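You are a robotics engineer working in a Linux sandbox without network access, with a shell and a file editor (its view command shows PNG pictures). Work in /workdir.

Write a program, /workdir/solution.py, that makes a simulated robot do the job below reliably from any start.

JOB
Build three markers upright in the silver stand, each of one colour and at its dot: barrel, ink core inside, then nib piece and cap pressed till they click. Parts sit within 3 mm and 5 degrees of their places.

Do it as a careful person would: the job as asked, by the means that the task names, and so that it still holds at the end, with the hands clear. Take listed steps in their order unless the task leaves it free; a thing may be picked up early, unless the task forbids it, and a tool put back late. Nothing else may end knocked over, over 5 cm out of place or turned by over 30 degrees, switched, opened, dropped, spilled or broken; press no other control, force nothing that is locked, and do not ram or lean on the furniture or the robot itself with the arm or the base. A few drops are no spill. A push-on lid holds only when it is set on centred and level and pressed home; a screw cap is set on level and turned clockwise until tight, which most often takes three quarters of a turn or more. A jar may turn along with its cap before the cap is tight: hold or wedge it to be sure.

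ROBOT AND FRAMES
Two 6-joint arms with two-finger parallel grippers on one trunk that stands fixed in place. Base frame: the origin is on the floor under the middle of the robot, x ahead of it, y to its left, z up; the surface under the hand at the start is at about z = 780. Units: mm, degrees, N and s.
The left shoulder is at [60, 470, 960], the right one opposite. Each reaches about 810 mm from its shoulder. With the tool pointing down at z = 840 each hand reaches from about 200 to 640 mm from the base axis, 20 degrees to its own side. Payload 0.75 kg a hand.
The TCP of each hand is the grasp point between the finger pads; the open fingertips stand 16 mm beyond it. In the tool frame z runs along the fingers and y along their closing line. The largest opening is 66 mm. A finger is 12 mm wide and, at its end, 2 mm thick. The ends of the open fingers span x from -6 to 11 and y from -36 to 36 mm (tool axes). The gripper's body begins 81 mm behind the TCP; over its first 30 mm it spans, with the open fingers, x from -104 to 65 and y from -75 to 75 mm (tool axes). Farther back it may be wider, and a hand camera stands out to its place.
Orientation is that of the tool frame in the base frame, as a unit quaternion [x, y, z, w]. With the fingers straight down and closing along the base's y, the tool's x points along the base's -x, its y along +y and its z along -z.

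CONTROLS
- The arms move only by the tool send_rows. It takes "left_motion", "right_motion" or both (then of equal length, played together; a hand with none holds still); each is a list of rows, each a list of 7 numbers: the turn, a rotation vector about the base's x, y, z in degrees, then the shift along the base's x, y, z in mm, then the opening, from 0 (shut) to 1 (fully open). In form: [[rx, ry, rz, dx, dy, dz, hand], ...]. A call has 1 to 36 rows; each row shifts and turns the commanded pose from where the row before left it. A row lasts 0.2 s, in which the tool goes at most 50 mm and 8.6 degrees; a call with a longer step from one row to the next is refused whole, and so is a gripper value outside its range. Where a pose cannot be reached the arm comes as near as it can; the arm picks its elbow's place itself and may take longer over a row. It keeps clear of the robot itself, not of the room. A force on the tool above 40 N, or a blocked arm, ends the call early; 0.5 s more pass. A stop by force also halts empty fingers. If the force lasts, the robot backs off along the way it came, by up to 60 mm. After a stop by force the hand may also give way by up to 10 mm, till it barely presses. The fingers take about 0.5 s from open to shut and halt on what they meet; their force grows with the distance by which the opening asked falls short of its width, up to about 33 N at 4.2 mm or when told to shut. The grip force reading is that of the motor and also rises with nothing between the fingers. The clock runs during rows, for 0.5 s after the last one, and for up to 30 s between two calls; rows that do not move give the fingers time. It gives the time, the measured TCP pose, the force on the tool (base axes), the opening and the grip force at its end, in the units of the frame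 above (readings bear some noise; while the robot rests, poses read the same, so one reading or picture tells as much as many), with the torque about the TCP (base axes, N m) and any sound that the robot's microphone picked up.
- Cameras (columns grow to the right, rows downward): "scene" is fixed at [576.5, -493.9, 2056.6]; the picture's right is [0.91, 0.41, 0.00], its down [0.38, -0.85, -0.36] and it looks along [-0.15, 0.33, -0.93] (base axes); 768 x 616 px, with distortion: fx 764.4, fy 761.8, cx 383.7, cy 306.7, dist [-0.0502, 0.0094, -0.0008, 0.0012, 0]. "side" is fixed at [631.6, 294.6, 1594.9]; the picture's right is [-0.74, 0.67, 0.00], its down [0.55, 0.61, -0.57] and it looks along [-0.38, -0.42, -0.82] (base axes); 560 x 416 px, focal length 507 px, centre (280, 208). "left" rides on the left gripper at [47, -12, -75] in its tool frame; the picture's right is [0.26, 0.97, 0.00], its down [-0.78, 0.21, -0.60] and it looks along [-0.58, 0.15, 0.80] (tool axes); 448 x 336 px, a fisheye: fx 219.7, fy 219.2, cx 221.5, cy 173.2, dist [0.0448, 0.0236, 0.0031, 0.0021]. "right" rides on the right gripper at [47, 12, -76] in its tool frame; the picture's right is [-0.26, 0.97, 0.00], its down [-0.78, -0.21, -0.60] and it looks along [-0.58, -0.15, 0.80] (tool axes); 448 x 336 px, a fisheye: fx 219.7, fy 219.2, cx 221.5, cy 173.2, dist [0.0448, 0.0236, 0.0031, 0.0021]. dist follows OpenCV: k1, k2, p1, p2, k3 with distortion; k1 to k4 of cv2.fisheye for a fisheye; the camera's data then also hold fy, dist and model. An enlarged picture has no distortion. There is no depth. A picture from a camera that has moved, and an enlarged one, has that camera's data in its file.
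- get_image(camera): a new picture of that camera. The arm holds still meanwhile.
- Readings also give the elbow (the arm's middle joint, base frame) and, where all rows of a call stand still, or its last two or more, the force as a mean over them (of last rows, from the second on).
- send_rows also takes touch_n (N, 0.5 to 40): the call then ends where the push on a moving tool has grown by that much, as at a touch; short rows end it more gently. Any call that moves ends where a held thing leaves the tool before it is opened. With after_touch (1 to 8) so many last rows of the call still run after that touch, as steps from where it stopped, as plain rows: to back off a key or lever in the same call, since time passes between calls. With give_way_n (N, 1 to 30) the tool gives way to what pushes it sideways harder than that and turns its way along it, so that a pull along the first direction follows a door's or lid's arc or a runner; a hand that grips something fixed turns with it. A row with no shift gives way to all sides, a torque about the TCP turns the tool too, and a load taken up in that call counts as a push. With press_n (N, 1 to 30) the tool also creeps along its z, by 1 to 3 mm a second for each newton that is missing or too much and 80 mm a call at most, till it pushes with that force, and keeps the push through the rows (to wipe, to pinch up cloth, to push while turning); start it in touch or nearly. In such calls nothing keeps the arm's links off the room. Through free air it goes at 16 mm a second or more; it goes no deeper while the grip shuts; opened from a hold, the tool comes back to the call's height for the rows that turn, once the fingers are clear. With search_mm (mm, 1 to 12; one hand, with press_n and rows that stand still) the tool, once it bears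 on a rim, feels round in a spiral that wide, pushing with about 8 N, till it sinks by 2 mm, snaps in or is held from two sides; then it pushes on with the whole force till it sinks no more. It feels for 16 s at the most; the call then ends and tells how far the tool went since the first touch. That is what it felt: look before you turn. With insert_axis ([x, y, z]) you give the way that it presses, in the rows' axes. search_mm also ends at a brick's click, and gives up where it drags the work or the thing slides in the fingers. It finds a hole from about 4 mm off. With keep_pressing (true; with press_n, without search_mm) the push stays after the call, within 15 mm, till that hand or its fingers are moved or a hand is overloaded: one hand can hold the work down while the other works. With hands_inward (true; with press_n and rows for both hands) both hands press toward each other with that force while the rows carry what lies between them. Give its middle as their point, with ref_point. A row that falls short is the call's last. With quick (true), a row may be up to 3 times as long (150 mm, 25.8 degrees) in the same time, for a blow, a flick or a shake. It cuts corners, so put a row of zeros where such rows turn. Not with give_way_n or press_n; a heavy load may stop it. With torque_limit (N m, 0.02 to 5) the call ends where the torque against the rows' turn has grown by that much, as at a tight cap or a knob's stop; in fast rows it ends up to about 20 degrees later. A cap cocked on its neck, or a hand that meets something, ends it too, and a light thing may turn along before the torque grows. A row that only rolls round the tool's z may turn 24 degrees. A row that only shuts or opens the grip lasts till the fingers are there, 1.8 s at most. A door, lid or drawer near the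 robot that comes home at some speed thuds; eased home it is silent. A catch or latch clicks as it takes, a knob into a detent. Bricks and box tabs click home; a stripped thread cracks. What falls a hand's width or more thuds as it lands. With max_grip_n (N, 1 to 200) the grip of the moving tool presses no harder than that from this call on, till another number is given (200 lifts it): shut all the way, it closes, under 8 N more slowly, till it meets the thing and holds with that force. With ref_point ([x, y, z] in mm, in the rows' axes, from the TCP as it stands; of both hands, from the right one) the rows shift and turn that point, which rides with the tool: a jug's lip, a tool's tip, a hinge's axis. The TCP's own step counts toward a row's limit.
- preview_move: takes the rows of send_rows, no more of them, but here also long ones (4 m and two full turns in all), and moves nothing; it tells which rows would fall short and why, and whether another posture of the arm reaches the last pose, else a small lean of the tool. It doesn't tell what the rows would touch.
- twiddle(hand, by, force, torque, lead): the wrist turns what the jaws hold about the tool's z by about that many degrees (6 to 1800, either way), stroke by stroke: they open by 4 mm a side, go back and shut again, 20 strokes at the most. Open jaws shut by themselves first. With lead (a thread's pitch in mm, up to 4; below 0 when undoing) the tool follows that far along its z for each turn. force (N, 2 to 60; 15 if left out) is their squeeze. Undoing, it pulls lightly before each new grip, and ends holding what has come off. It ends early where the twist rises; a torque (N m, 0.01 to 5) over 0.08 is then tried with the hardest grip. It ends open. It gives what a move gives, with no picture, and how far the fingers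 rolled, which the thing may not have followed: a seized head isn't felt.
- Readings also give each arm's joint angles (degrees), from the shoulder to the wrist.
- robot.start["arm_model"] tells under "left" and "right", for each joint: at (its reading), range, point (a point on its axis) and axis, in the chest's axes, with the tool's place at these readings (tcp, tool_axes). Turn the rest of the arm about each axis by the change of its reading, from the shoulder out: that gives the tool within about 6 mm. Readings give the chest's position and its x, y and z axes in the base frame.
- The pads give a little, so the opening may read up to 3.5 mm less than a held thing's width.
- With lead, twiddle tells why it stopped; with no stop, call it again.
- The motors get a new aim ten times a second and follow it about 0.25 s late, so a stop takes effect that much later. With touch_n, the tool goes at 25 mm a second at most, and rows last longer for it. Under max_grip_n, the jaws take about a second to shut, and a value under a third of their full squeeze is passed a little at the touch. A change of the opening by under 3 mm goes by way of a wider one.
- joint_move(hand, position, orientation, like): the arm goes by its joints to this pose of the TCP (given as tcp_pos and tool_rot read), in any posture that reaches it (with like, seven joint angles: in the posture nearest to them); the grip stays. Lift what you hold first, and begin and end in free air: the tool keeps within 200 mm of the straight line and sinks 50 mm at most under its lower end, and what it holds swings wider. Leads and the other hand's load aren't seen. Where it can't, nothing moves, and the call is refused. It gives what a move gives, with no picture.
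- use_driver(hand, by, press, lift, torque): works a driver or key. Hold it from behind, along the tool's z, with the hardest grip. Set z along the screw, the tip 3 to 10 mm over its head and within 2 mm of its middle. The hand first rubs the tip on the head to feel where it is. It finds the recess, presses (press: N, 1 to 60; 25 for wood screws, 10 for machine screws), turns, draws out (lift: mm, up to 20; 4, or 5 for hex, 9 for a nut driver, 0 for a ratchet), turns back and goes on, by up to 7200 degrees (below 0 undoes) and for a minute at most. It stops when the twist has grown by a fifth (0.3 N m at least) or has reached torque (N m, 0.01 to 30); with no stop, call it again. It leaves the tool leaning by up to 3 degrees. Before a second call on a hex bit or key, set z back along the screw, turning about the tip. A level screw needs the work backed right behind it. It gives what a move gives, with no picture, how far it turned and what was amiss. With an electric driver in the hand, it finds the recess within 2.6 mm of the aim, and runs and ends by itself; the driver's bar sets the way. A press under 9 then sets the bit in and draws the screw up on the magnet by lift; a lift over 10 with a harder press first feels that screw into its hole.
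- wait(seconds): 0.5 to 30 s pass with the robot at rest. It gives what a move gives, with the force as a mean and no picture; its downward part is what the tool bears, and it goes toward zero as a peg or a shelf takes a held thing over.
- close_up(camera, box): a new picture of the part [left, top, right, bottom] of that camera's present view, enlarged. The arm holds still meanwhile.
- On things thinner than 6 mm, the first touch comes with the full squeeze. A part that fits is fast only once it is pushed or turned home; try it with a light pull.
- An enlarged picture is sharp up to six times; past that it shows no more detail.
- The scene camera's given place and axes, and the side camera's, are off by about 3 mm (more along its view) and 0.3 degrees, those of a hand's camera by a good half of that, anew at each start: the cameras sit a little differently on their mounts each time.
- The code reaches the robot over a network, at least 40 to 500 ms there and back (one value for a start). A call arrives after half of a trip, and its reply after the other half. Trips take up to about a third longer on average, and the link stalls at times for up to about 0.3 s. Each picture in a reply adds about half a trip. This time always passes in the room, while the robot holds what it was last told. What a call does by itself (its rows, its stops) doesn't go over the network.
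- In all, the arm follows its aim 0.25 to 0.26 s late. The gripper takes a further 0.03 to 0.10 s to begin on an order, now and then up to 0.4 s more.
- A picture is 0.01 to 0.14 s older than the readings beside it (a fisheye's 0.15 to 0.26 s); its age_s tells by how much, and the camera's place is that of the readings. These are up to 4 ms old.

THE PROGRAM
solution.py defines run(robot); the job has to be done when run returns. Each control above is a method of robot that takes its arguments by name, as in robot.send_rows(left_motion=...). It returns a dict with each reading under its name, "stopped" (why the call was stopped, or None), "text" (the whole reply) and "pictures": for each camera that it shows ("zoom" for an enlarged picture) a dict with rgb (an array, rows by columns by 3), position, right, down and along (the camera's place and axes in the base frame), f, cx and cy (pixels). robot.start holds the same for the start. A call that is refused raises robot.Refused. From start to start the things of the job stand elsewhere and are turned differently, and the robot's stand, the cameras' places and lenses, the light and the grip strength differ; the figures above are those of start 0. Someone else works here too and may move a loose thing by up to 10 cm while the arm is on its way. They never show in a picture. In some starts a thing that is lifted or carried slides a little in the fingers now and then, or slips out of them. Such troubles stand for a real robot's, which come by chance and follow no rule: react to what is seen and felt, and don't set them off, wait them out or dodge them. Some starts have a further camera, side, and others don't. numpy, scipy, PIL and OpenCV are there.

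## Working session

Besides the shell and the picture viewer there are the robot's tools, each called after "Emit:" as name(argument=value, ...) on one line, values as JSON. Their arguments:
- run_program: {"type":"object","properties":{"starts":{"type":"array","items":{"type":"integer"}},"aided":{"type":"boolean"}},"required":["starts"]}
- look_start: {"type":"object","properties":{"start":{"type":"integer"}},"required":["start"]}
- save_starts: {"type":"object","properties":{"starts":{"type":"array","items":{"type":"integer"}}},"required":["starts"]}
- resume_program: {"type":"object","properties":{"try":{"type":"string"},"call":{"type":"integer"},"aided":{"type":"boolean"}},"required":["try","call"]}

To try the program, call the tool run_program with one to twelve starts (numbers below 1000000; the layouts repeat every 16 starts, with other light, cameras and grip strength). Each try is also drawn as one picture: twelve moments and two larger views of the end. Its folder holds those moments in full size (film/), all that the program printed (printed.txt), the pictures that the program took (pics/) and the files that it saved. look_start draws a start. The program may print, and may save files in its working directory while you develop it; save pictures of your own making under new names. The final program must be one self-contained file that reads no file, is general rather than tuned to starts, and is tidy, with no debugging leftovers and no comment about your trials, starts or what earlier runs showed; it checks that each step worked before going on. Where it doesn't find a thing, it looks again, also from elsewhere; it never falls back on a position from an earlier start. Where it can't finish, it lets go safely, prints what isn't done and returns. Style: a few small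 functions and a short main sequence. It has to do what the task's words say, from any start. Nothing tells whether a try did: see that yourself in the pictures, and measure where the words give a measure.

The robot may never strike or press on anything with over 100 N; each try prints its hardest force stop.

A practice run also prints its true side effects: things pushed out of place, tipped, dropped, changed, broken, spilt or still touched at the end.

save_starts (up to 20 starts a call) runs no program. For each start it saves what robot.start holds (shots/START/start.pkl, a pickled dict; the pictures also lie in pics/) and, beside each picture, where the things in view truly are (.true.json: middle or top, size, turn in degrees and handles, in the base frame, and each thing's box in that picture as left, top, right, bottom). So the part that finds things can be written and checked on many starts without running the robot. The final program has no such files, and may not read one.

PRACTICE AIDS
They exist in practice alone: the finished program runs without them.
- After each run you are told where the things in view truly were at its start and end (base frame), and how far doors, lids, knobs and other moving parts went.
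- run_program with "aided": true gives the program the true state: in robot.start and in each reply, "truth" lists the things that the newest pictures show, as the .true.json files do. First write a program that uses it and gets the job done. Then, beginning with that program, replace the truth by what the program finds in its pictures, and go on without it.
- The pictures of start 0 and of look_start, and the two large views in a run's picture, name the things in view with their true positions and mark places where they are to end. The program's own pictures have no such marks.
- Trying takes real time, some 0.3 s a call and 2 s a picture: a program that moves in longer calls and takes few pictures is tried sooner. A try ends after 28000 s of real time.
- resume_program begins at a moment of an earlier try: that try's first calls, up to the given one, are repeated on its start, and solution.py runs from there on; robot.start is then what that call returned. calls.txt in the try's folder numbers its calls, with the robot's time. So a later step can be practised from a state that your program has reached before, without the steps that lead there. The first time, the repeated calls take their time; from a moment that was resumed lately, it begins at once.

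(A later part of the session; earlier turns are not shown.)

View /workdir/view/scenes0.png

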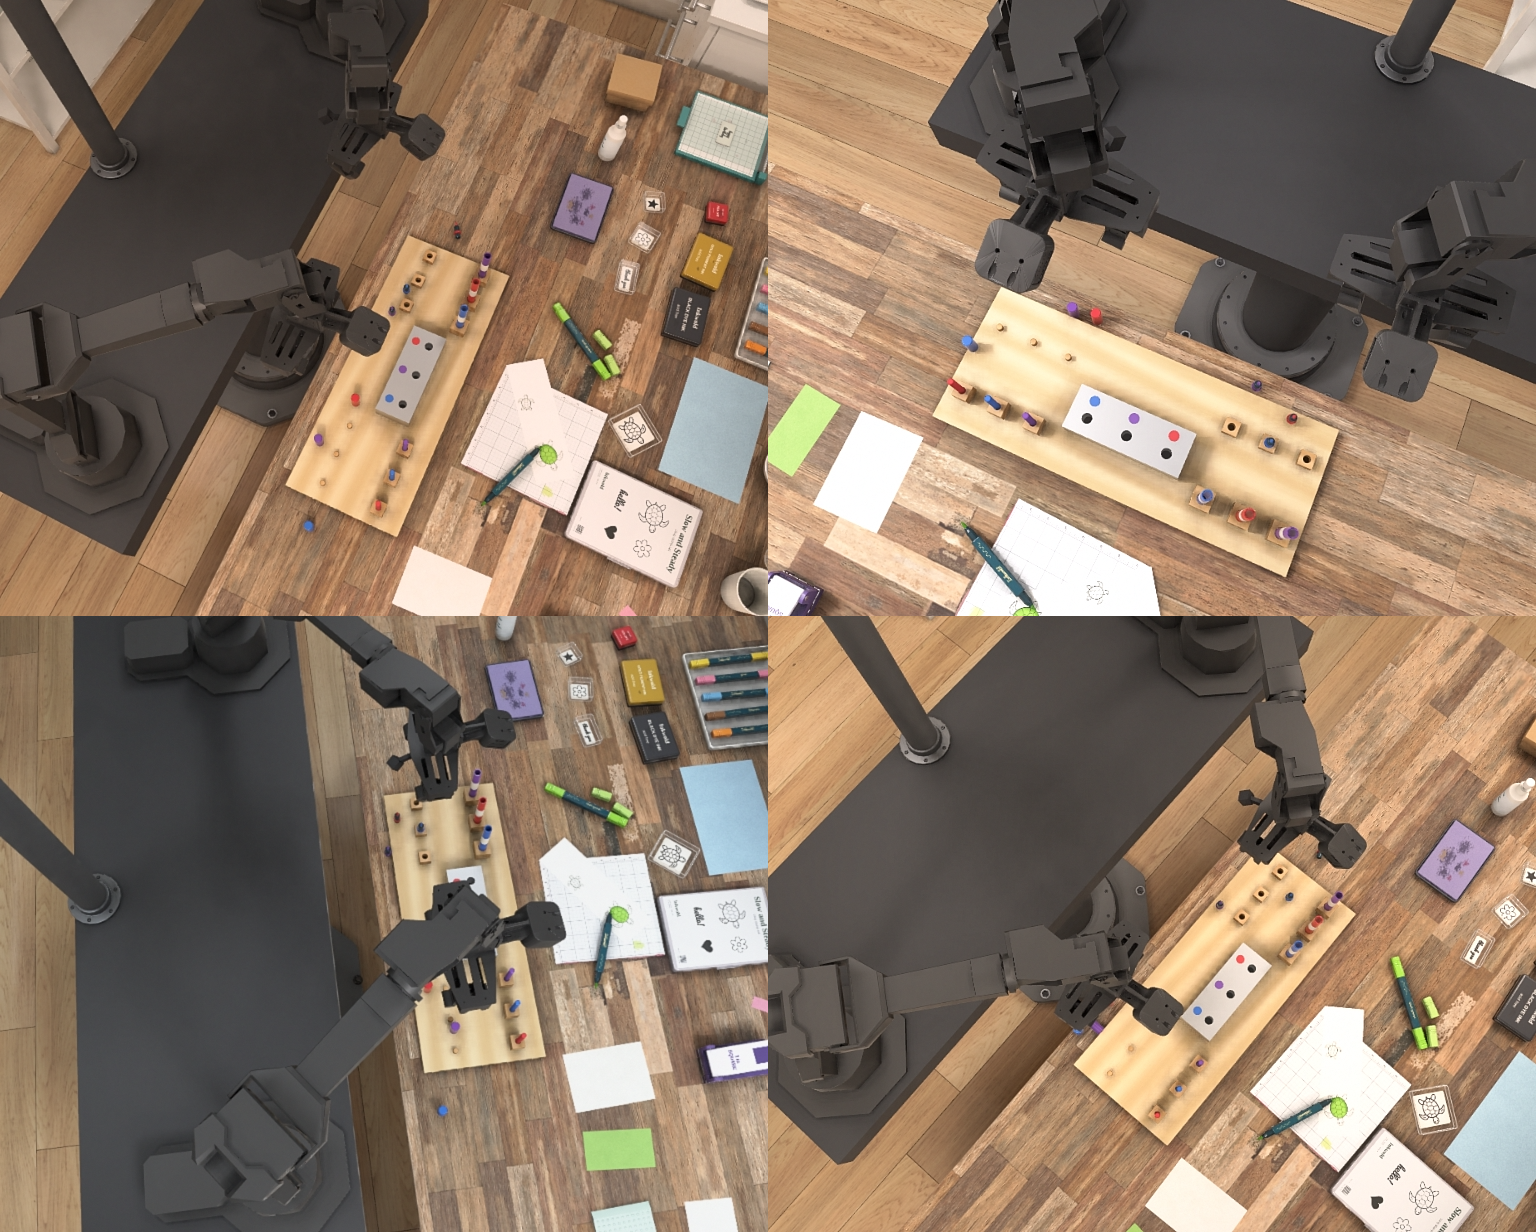

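View /workdir/view/scenes1.png

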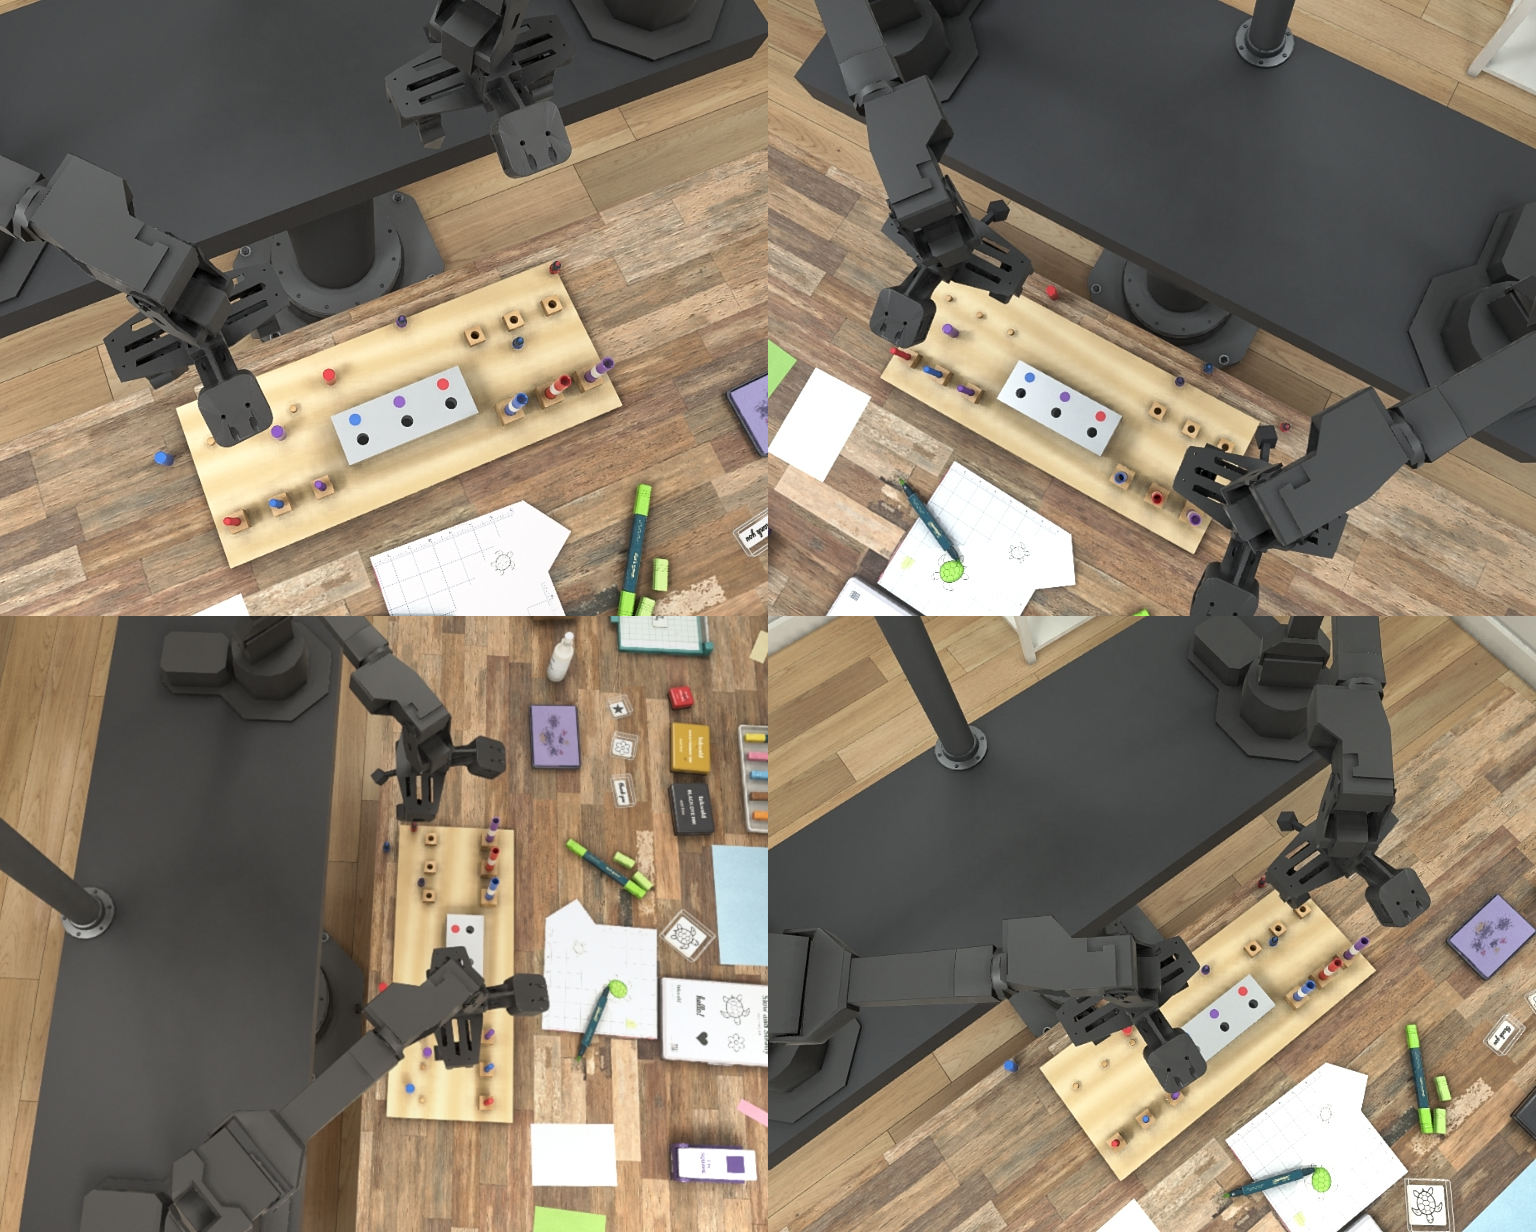

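View /workdir/view/scenes2.png

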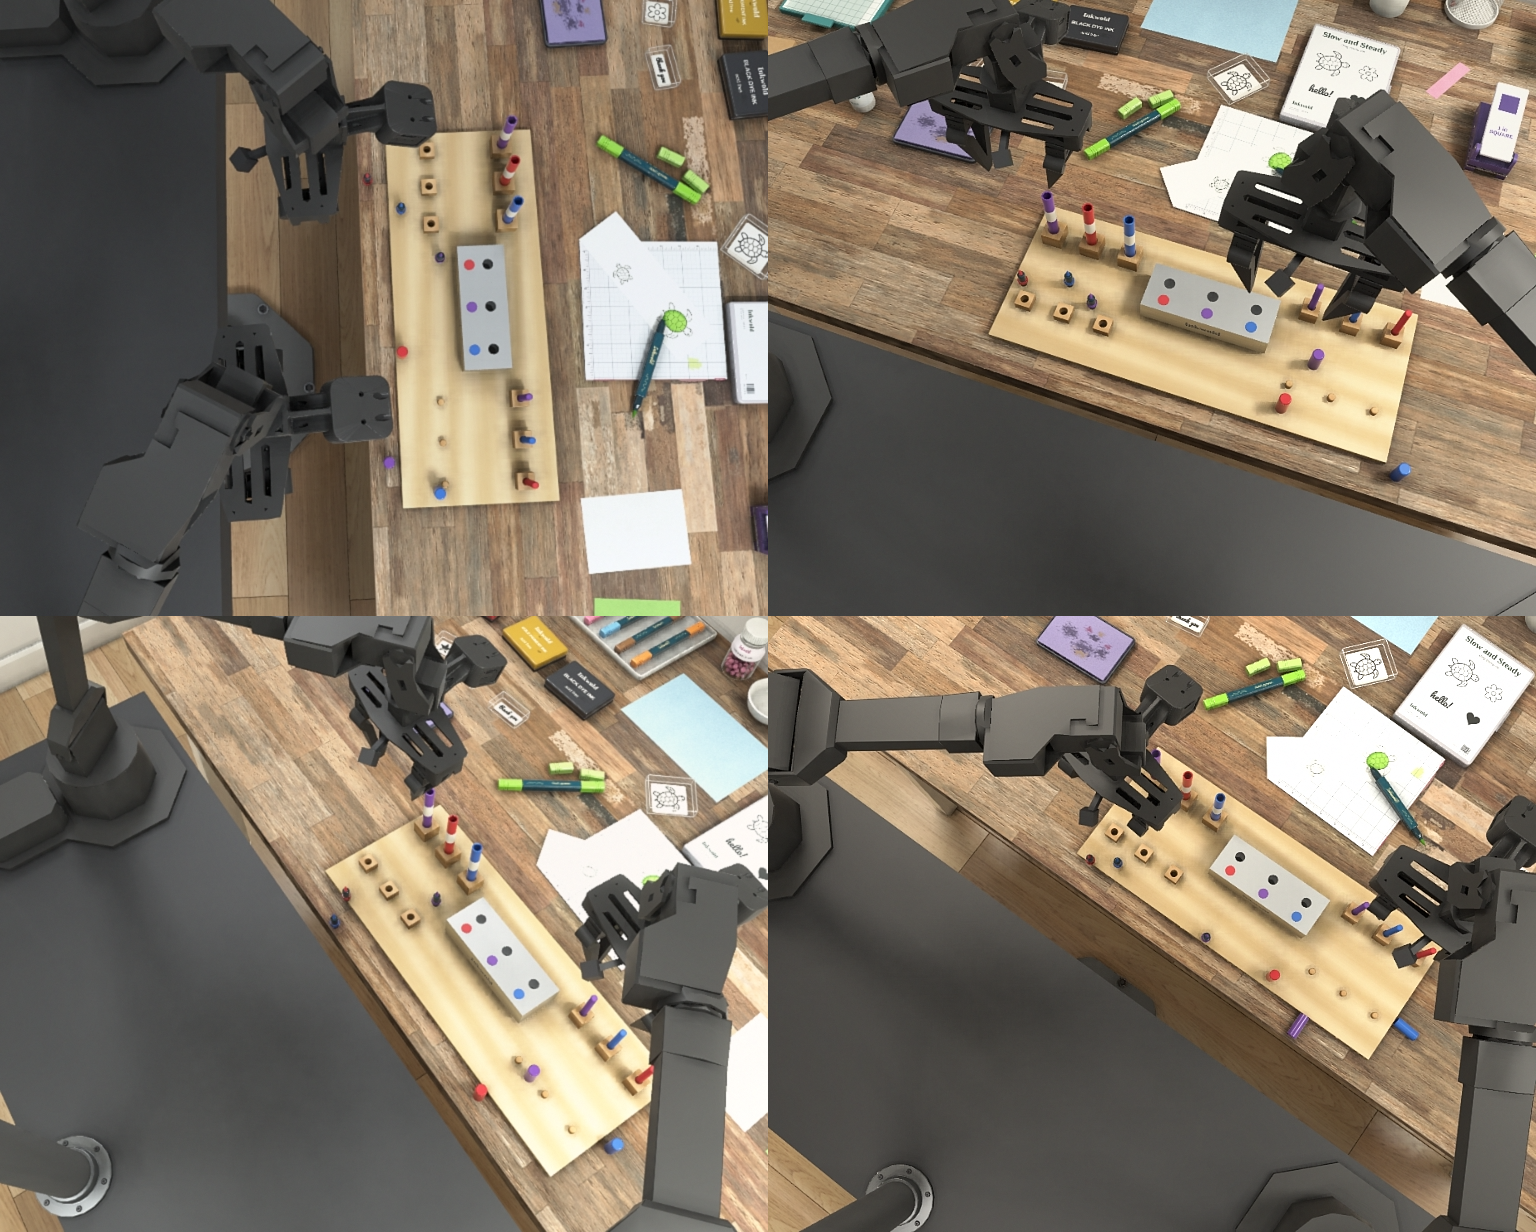

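View /workdir/view/scenes3.png

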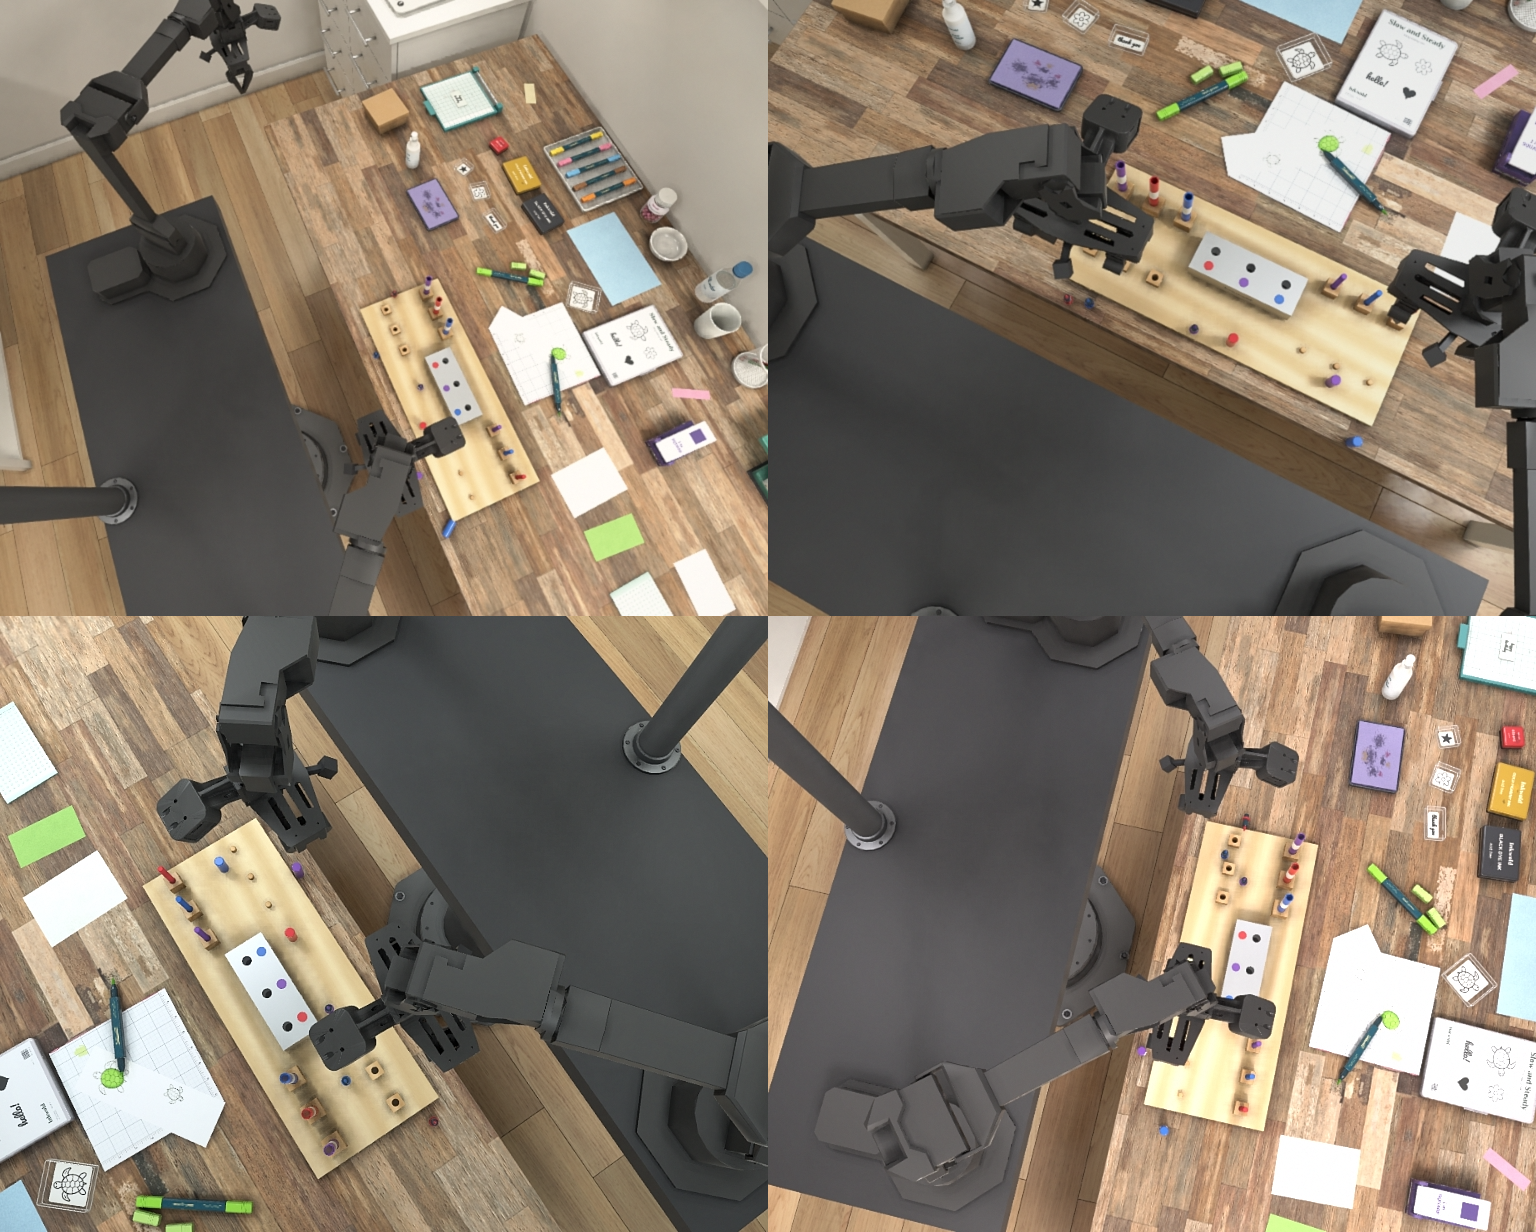

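Emit:
save_starts(starts=[16,19,27,31,1603,1611,160012,160015])

```text
shots/16: start.pkl, pics/000_scene.true.json, pics/000_right.true.json, pics/000_left.true.json, pics/000_side.true.json
shots/19: start.pkl, pics/000_scene.true.json, pics/000_right.true.json, pics/000_left.true.json, pics/000_side.true.json
shots/27: start.pkl, pics/000_scene.true.json, pics/000_right.true.json, pics/000_left.true.json, pics/000_side.true.json
shots/31: start.pkl, pics/000_scene.true.json, pics/000_right.true.json, pics/000_left.true.json, pics/000_side.true.json
shots/1603: start.pkl, pics/000_scene.true.json, pics/000_right.true.json, pics/000_left.true.json, pics/000_side.true.json
shots/1611: start.pkl, pics/000_scene.true.json, pics/000_right.true.json, pics/000_left.true.json, pics/000_side.true.json
shots/160012: start.pkl, pics/000_scene.true.json, pics/000_right.true.json, pics/000_left.true.json, pics/000_side.true.json
shots/160015: start.pkl, pics/000_scene.true.json, pics/000_right.true.json, pics/000_left.true.json, pics/000_side.true.json
```

```bash
cd /workdir; python3 -c "
import json,pickle,glob
for i in [16, 19, 27, 31, 1603, 1611, 160012, 160015]:
    s=pickle.load(open(f'shots/{i}/start.pkl','rb'))
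    th={}
    for f in glob.glob(f'shots/{i}/pics/*.true.json'):
        for t in json.load(open(f))['things']:
            if 'size' in t: th[t['name']]=t
    print('==',i,i%16,list(s['pictures']), s['left_tcp_pos'], s['right_tcp_pos'], s['pictures']['scene']['position'], s['pictures']['scene']['f'], s['pictures']['left']['f'],s['pictures']['left']['dist'],s['pictures']['left']['cx'])
    for n in sorted(th, key=lambda n:n.split()[-1]):
        t=th[n]
        if 'barrel' in n or 'core' in n: continue
        print('\n   ',n,t['centre'],t['yaw'],t['tilt'],t['foot_top_z'], end='')
    print()
"
```

```text
== 16 0 ['scene', 'right', 'left', 'side'] [353.2, 22.9, 1012.9] [274.6, -223.2, 1137.7] [ 574.5  -32.  1744.3] 725.1 219.7 [0.0448 0.0236 0.0031 0.0021] 221.5

    marker parts board [450.0, -150.0, 796.0] -90.0 0 [780.0, 813.0]
    red marker cap [397.0, -227.0, 808.0] -134.0 0 [791.0, 826.0]
    purple marker cap [371.0, -313.0, 808.0] 104.0 0 [791.0, 826.0]
    blue marker cap [416.0, -443.0, 798.0] 62.0 0 [780.0, 815.0]
    dark green fine tip cap [659.0, 72.0, 787.0] 54.0 90 [780.0, 793.0]
    dark green marker [721.0, 28.0, 787.0] -126.0 90 [780.0, 793.0]
    red nib piece [428.0, 149.0, 786.0] -151.0 98 [776.0, 796.0]
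    purple nib piece [387.0, -55.0, 809.0] -56.0 0 [791.0, 828.0]
    blue nib piece [393.0, -6.0, 809.0] 152.0 0 [791.0, 828.0]
    marker stand [465.0, -150.0, 808.0] -90.0 0 [791.0, 825.0]
== 19 3 ['scene', 'right', 'left', 'side'] [326.4, 137.1, 1014.1] [341.8, -93.4, 1014.3] [ 674.4  -35.6 2070.6] 785.4 219.7 [0.0448 0.0236 0.0031 0.0021] 221.5

    marker parts board [450.0, 0.0, 796.0] -90.0 0 [780.0, 813.0]
    red marker cap [328.0, -133.0, 798.0] 1.0 0 [780.0, 815.0]
    purple marker cap [332.0, -179.0, 787.0] 91.0 89 [778.0, 796.0]
    blue marker cap [320.0, -202.0, 798.0] 91.0 0 [780.0, 815.0]
    dark green fine tip cap [659.0, 222.0, 787.0] 54.0 90 [780.0, 793.0]
    light green marker [676.0, -96.0, 790.0] 157.0 90 [783.0, 797.0]
    red nib piece [435.0, 306.0, 786.0] 23.0 97 [774.0, 797.0]
    purple nib piece [364.0, 109.0, 809.0] -105.0 0 [791.0, 828.0]
    blue nib piece [445.0, 196.0, 809.0] -68.0 0 [791.0, 828.0]
    marker stand [465.0, 0.0, 808.0] -90.0 0 [791.0, 825.0]
== 27 11 ['scene', 'right', 'left', 'side'] [354.2, 7.4, 1009.4] [367.2, -322.9, 1075.0] [ 327.5  321.  2044.4] 785.4 219.7 [0.0448 0.0236 0.0031 0.0021] 221.5

    marker parts board [400.0, -150.0, 796.0] -90.0 0 [780.0, 813.0]
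    red marker cap [316.0, -226.0, 808.0] 148.0 0 [791.0, 826.0]
    purple marker cap [282.0, -296.0, 787.0] -90.0 90 [779.0, 795.0]
    blue marker cap [366.0, -420.0, 787.0] -5.0 90 [777.0, 797.0]
    dark green fine tip cap [609.0, 72.0, 787.0] 54.0 90 [780.0, 793.0]
    dark green marker [671.0, 28.0, 787.0] -126.0 90 [780.0, 793.0]
    red nib piece [302.0, 75.0, 809.0] -53.0 0 [791.0, 828.0]
    purple nib piece [307.0, -121.0, 809.0] 82.0 0 [791.0, 828.0]
    blue nib piece [321.0, 41.0, 809.0] -147.0 0 [791.0, 828.0]
    marker stand [415.0, -150.0, 808.0] -90.0 0 [791.0, 825.0]
== 31 15 ['scene', 'right', 'left', 'side'] [348.8, 58.9, 1012.8] [332.1, -254.0, 1102.6] [ 379.5  311.7 2049.6] 785.4 219.7 [0.0448 0.0236 0.0031 0.0021] 221.5

    marker parts board [450.0, -100.0, 796.0] -90.0 0 [780.0, 813.0]
    red marker cap [381.0, -175.0, 808.0] -32.0 0 [791.0, 826.0]
    purple marker cap [328.0, -267.0, 798.0] -97.0 0 [780.0, 815.0]
    blue marker cap [391.0, -383.0, 798.0] -166.0 0 [780.0, 815.0]
    dark green fine tip cap [659.0, 122.0, 787.0] 54.0 90 [780.0, 793.0]
    dark green marker [721.0, 78.0, 787.0] -126.0 90 [780.0, 793.0]
    red nib piece [417.0, 161.0, 790.0] 58.0 72 [777.0, 803.0]
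    purple nib piece [434.0, 52.0, 809.0] 38.0 0 [791.0, 828.0]
    blue nib piece [393.0, 92.0, 809.0] 93.0 0 [791.0, 828.0]
    marker stand [465.0, -100.0, 808.0] -90.0 0 [791.0, 825.0]
== 1603 3 ['scene', 'right', 'left', 'side'] [325.1, 140.8, 1043.3] [272.8, -99.2, 1087.0] [ 519.6  299.8 1714.2] 610.6 219.7 [0.0448 0.0236 0.0031 0.0021] 221.5

    marker parts board [450.0, 0.0, 796.0] -90.0 0 [780.0, 813.0]
    red marker cap [328.0, -133.0, 798.0] 1.0 0 [780.0, 815.0]
    purple marker cap [332.0, -179.0, 787.0] 91.0 89 [778.0, 796.0]
    blue marker cap [320.0, -202.0, 798.0] 91.0 0 [780.0, 815.0]
    dark green fine tip cap [659.0, 222.0, 787.0] 54.0 90 [780.0, 793.0]
    red nib piece [435.0, 306.0, 786.0] 23.0 97 [774.0, 797.0]
    purple nib piece [364.0, 109.0, 809.0] -105.0 0 [791.0, 828.0]
    blue nib piece [445.0, 196.0, 809.0] -68.0 0 [791.0, 828.0]
    marker stand [465.0, 0.0, 808.0] -90.0 0 [791.0, 825.0]
== 1611 11 ['scene', 'right', 'left', 'side'] [353.3, 24.9, 1012.2] [341.4, -242.1, 1097.5] [  -2.6  -99.6 1744.6] 776.7 219.7 [0.0448 0.0236 0.0031 0.0021] 221.5

    marker parts board [400.0, -150.0, 796.0] -90.0 0 [780.0, 813.0]
    red marker cap [316.0, -226.0, 808.0] 148.0 0 [791.0, 826.0]
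    purple marker cap [282.0, -296.0, 787.0] -90.0 90 [779.0, 795.0]
    blue marker cap [366.0, -420.0, 787.0] -5.0 90 [777.0, 797.0]
    dark green fine tip cap [609.0, 72.0, 787.0] 54.0 90 [780.0, 793.0]
    dark green marker [671.0, 28.0, 787.0] -126.0 90 [780.0, 793.0]
    red nib piece [302.0, 75.0, 809.0] -53.0 0 [791.0, 828.0]
    purple nib piece [307.0, -121.0, 809.0] 82.0 0 [791.0, 828.0]
    blue nib piece [321.0, 41.0, 809.0] -147.0 0 [791.0, 828.0]
    marker stand [415.0, -150.0, 808.0] -90.0 0 [791.0, 825.0]
== 160012 12 ['scene', 'right', 'left', 'side'] [322.0, 146.4, 1050.0] [327.2, -135.5, 1015.3] [ 531.8 -137.9 1726.8] 611.4 219.7 [0.0448 0.0236 0.0031 0.0021] 221.5

    marker parts board [500.0, -50.0, 796.0] -90.0 0 [780.0, 813.0]
    red marker cap [421.0, -101.0, 808.0] -116.0 0 [791.0, 826.0]
    purple marker cap [372.0, -189.0, 798.0] 136.0 0 [780.0, 815.0]
    blue marker cap [387.0, -308.0, 787.0] -56.0 90 [779.0, 795.0]
    red nib piece [487.0, 198.0, 809.0] 107.0 0 [791.0, 828.0]
    purple nib piece [452.0, -23.0, 809.0] -173.0 0 [791.0, 828.0]
    blue nib piece [392.0, 84.0, 798.0] 81.0 0 [780.0, 817.0]
    marker stand [515.0, -50.0, 808.0] -90.0 0 [791.0, 825.0]
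== 160015 15 ['scene', 'right', 'left', 'side'] [346.6, 73.8, 1036.3] [346.9, -233.1, 1084.9] [ 652.8 -307.2 2049.9] 785.4 219.7 [0.0448 0.0236 0.0031 0.0021] 221.5

    marker parts board [450.0, -100.0, 796.0] -90.0 0 [780.0, 813.0]
    red marker cap [381.0, -175.0, 808.0] -32.0 0 [791.0, 826.0]
    purple marker cap [328.0, -267.0, 798.0] -97.0 0 [780.0, 815.0]
    blue marker cap [391.0, -383.0, 798.0] -166.0 0 [780.0, 815.0]
    dark green fine tip cap [659.0, 122.0, 787.0] 54.0 90 [780.0, 793.0]
    light green marker [676.0, -196.0, 790.0] 157.0 90 [783.0, 797.0]
    red nib piece [417.0, 161.0, 790.0] 58.0 72 [777.0, 803.0]
    purple nib piece [434.0, 52.0, 809.0] 38.0 0 [791.0, 828.0]
    blue nib piece [393.0, 92.0, 809.0] 94.0 0 [791.0, 828.0]
    marker stand [465.0, -100.0, 808.0] -90.0 0 [791.0, 825.0]
```

Emit:
look_start(start=11)

```text
t: 0.0
left_tcp_pos: [350.7, 50.6, 1012.9]
left_tool_rot: [0.001, 1.0, 0.007, -0.004]
left_wrist_force: [0.0, 0.0, -0.4]
left_torque: [-0.05, -0.01, -0.02]
left_finger_gap: 65.5
left_grasp_force: 0.1
left_joint angles: [55.3, 33.5, 0.0, 49.7, 0.0, 97.7, 55.1]
left_elbow: [180.0, 292.4, 1178.2]
right_tcp_pos: [390.4, -293.6, 1086.1]
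right_tool_rot: [-0.001, 1.0, -0.004, -0.004]
right_wrist_force: [-0.2, -0.5, -0.4]
right_torque: [0.0, -0.03, 0.03]
right_finger_gap: 66.1
right_grasp_force: 0.0
right_joint angles: [28.2, 3.6, 0.0, 80.6, -0.1, 96.4, 28.0]
right_elbow: [130.0, -431.9, 1255.8]
chest position: [0.0, 0.1, 960.1]
chest axes: [[1.0, 0.0, 0.0], [0.0, 1.0, 0.0], [0.0, 0.0, 1.0]]
pictures: runs/003_start11/pics/000_scene.png, runs/003_start11/pics/000_right.png, runs/003_start11/pics/000_left.png, runs/003_start11/pics/000_side.png
```

View /workdir/runs/003_start11/pics/000_scene.png

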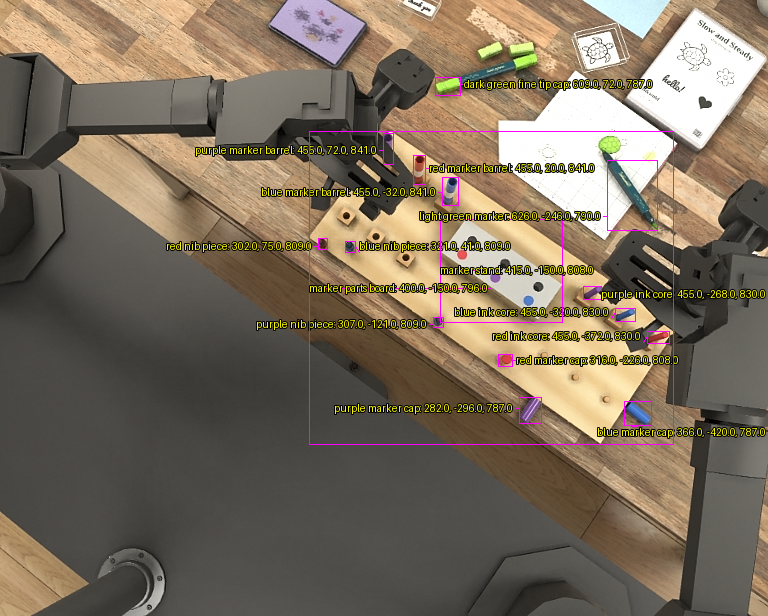

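```bash
mkdir -p /workdir/dev && cd /workdir && cat > dev/base.py <<'EOF'
import numpy as np, cv2, pickle, json
from scipy.spatial.transform import Rotation as Rot
np.set_printoptions(precision=2, suppress=True, linewidth=160)
DOWN = np.array([[-1.,0,0],[0,1,0],[0,0,-1]])

def project(cam, P):
    P=np.atleast_2d(np.asarray(P,float))
    M=np.array([cam['right'],cam['down'],cam['along']],float)
    q=(P-np.asarray(cam['position']))@M.T
    x,y=q[:,0]/q[:,2],q[:,1]/q[:,2]
    m=cam.get('model'); 
    if m=='fisheye':
        r=np.hypot(q[:,0],q[:,1]); th=np.arctan2(r,q[:,2]); k=cam['dist']
        d=th*(1+k[0]*th**2+k[1]*th**4+k[2]*th**6+k[3]*th**8)/np.maximum(r,1e-9)
        x,y=q[:,0]*d,q[:,1]*d
    elif m=='radial':
        k1,k2,p1,p2,k3=cam['dist']; r2=x*x+y*y; g=1+k1*r2+k2*r2**2+k3*r2**3
        x,y=x*g+2*p1*x*y+p2*(r2+2*x*x), y*g+p1*(r2+2*y*y)+2*p2*x*y
    return np.c_[cam['f']*x+cam['cx'],cam.get('fy',cam['f'])*y+cam['cy']]

def pose(r,h):
    return np.array(r[h+'_tcp_pos'],float), Rot.from_quat(r[h+'_tool_rot']).as_matrix()

def rows_to(dp,dR,grip,vmax=40,wmax=8,n=None):
    rv=Rot.from_matrix(dR).as_rotvec(degrees=True)
    if n is None: n=int(max(1,np.ceil(np.linalg.norm(dp)/vmax),np.ceil(np.linalg.norm(rv)/wmax)))
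    return [[*(rv/n),*(np.asarray(dp)/n),grip] for _ in range(n)]
EOF
cat > dev/e1.py <<'EOF'
def run(robot):
    s=robot.start
    tr={t['name']:t for t in s['truth']} if isinstance(s['truth'],list) else s['truth']
    print(type(s['truth']), list(tr))
    def zoom(cam,P,half):
        c=s['pictures'][cam]; u,v=project(c,P)[0]
        r=robot.close_up(camera=cam,box=[int(u-half),int(v-half*.75),int(u+half),int(v+half*.75)])
        z=r['pictures']['zoom']; print({k:(v if k!='rgb' else v.shape) for k,v in z.items()}, [k for k in r])
        return r
    r=zoom('side',[505,20,841],45); print(r['text'])
    zoom('side',[465,-150,825],50)
    zoom('scene',[410,50,800],64)
    zoom('side',[505,-320,830],45)
    # arm response
    r=s
    for h in ['right']:
        p0,R0=pose(r,h)
        for d in [[0,0,-40],[0,0,0],[0,0,0],[1,0,0],[1,0,0],[1,0,0],[1,0,0],[1,0,0],[1,0,0],[-1,0,0],[-1,0,0],[-1,0,0],[-1,0,0],[-1,0,0],[-1,0,0],[-1,0,0],[-1,0,0],[0,2,0],[0,2,0],[0,2,0],[0,2,0],[0,-2,0],[0,-2,0],[0,-2,0],[0,-2,0],[0,0,2],[0,0,2],[0,0,2],[0,0,2],[0,0,2],[0,0,2],[0,0,2],[0,0,-2],[0,0,-2],[0,0,-2],[0,0,-2],[0,0,-2]]:
            r=robot.send_rows(right_motion=[[0,0,0,*d,1]])
            p,R=pose(r,h)
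            print(d,r['t'],p-p0,Rot.from_matrix(R@R0.T).as_rotvec(degrees=True),r[h+'_wrist_force'],r[h+'_joint angles'],list(r.get('pictures',{})))
    print(r['text'])
EOF
cat dev/base.py dev/e1.py > solution.py
```

```text
(no output)
```

Emit:
run_program(starts=[0], aided=true)

```text
start 0: the program ran to its end; ended at 35 s after 41 calls; force stops 0; side effects: none; picture: runs/004_start0/film.png
truly, at the start (base frame, mm): red marker barrel middle [505.0, 20.0, 841.0], turned -90.0 degrees; red ink core middle [505.0, -372.0, 830.0], turned -90.0 degrees; purple marker barrel middle [505.0, 72.0, 841.0], turned -90.0 degrees; purple ink core middle [505.0, -268.0, 830.0], turned -90.0 degrees; blue marker barrel middle [505.0, -32.0, 841.0], turned -90.0 degrees; blue ink core middle [505.0, -320.0, 830.0], turned -90.0 degrees; red nib piece middle [428.0, 149.0, 786.0], turned -151.0 degrees; red marker cap middle [397.0, -227.0, 808.0], turned -134.0 degrees; purple nib piece middle [387.0, -55.0, 809.0], turned -56.0 degrees; purple marker cap middle [371.0, -313.0, 808.0], turned 104.0 degrees; blue nib piece middle [393.0, -6.0, 809.0], turned 152.0 degrees; blue marker cap middle [416.0, -443.0, 798.0], turned 62.0 degrees; marker stand middle [465.0, -150.0, 808.0], turned -90.0 degrees; marker parts board middle [450.0, -150.0, 796.0], turned -90.0 degrees; light green marker middle [676.0, -246.0, 790.0], turned 157.0 degrees
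truly, at the end (base frame, mm): red marker barrel middle [505.0, 20.0, 841.0], turned -90.0 degrees; red ink core middle [505.0, -372.0, 830.0], turned -90.0 degrees; purple marker barrel middle [505.0, 72.0, 841.0], turned -90.0 degrees; purple ink core middle [505.0, -268.0, 830.0], turned -90.0 degrees; blue marker barrel middle [505.0, -32.0, 841.0], turned -90.0 degrees; blue ink core middle [505.0, -320.0, 830.0], turned -90.0 degrees; red nib piece middle [428.0, 149.0, 786.0], turned -151.0 degrees; red marker cap middle [397.0, -227.0, 808.0], turned -134.0 degrees; purple nib piece middle [387.0, -55.0, 809.0], turned -56.0 degrees; purple marker cap middle [371.0, -313.0, 808.0], turned 104.0 degrees; blue nib piece middle [393.0, -6.0, 809.0], turned 152.0 degrees; blue marker cap middle [416.0, -443.0, 798.0], turned 62.0 degrees; marker stand middle [465.0, -150.0, 808.0], turned -90.0 degrees; marker parts board middle [450.0, -150.0, 796.0], turned -90.0 degrees; light green marker middle [676.0, -246.0, 790.0], turned 157.0 degrees
.1, 39.9] []
[0, -2, 0] 22.1 [ -2.6   5.  -39.9] [-0.   -0.   -0.11] [0.8, 2.5, 1.6] [39.9, 1.0, 0.0, 91.3, 0.1, 88.1, 39.8] []
[0, -2, 0] 23.0 [ -1.3   3.3 -40.3] [-0.   -0.   -0.11] [2.4, 1.8, 2.1] [39.5, 1.0, 0.0, 91.3, 0.1, 88.1, 39.5] []
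[0, -2, 0] 23.9 [ -1.7   1.9 -42.1] [-0.23  0.23 -0.11] [3.0, 3.5, 1.4] [39.4, 1.0, 0.0, 91.7, 0.1, 88.1, 39.3] []
[0, 0, 2] 24.8 [ -1.9   1.7 -42.3] [-0.23  0.34 -0.11] [1.0, 1.9, -0.3] [39.4, 1.0, 0.0, 91.7, 0.1, 88.1, 39.3] []
[0, 0, 2] 25.7 [ -2.5   0.8 -42.3] [-0.34  0.46 -0.11] [-0.3, -0.2, -2.3] [39.4, 1.0, 0.0, 91.7, 0.1, 88.4, 39.3] []
[0, 0, 2] 26.6 [ -2.6   0.2 -40.5] [-0.46  0.57 -0.11] [-0.1, -0.2, -2.6] [39.3, 1.0, 0.0, 91.4, 0.1, 88.8, 39.3] []
[0, 0, 2] 27.5 [ -2.9   0.2 -39.2] [-0.46  0.69 -0.11] [-0.4, -0.3, -3.4] [39.3, 1.0, 0.0, 91.2, 0.1, 89.1, 39.3] []
[0, 0, 2] 28.4 [ -2.4  -0.3 -36.8] [-0.46  0.69 -0.11] [-0.3, -0.1, -3.1] [39.2, 1.0, 0.0, 90.7, 0.1, 89.6, 39.2] []
[0, 0, 2] 29.4 [ -1.8   0.3 -33. ] [-0.34  0.46 -0.11] [-2.1, -0.5, -3.2] [39.2, 0.9, 0.0, 90.1, 0.1, 90.0, 39.2] []
[0, 0, 2] 30.3 [ -1.9   0.3 -31.4] [-0.34  0.46 -0.11] [-0.7, 0.0, -3.0] [39.2, 0.9, 0.0, 89.7, 0.1, 90.4, 39.2] []
[0, 0, -2] 31.2 [ -1.9   0.3 -31. ] [-0.34  0.46 -0.11] [2.7, 2.4, 1.8] [39.2, 0.9, 0.0, 89.7, 0.1, 90.4, 39.2] []
[0, 0, -2] 32.1 [ -1.7   0.5 -31.5] [-0.23  0.34 -0.11] [3.8, 2.4, 1.6] [39.2, 0.9, 0.0, 89.8, 0.1, 90.2, 39.2] []
[0, 0, -2] 33.0 [ -1.5   0.8 -33.2] [-0.12  0.34 -0.11] [2.2, 2.6, 2.6] [39.2, 0.9, 0.0, 90.1, 0.1, 89.8, 39.2] []
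[0, 0, -2] 33.9 [ -1.4   0.7 -35.2] [-0.12  0.34 -0.11] [2.7, 3.8, 2.8] [39.2, 0.9, 0.0, 90.5, 0.1, 89.5, 39.2] []
[0, 0, -2] 34.8 [ -1.9   0.4 -36.9] [-0.23  0.34 -0.11] [3.3, 2.4, 2.1] [39.2, 0.9, 0.0, 90.9, 0.1, 89.1, 39.2] []
t: 34.8
left_tcp_pos: [285.3, 52.2, 1072.5]
left_tool_rot: [0.0, 1.0, 0.005, -0.004]
left_wrist_force: [0.4, 0.1, 0.5]
left_torque: [0.01, 0.0, -0.02]
left_finger_gap: 66.1
left_grasp_force: 0.0
left_joint angles: [61.6, 26.0, 0.0, 50.7, 0.1, 104.0, 61.6]
left_elbow: [150.3, 306.8, 1202.1]
right_tcp_pos: [339.4, -241.5, 1050.3]
right_tool_rot: [0.0, 1.0, -0.004, -0.006]
right_wrist_force: [3.3, 2.4, 2.1]
right_torque: [-0.13, 0.09, -0.03]
right_finger_gap: 66.1
right_grasp_force: 0.0
right_joint angles: [39.2, 0.9, 0.0, 90.9, 0.1, 89.1, 39.2]
right_elbow: [109.6, -429.0, 1260.9]
right joints allow a turn about the tool's z of: [130.0, -210.0]
chest position: [-0.1, -0.1, 959.9]
chest axes: [[1.0, 0.0, 0.0], [0.0, 1.0, 0.0], [0.0, 0.0, 1.0]]
```

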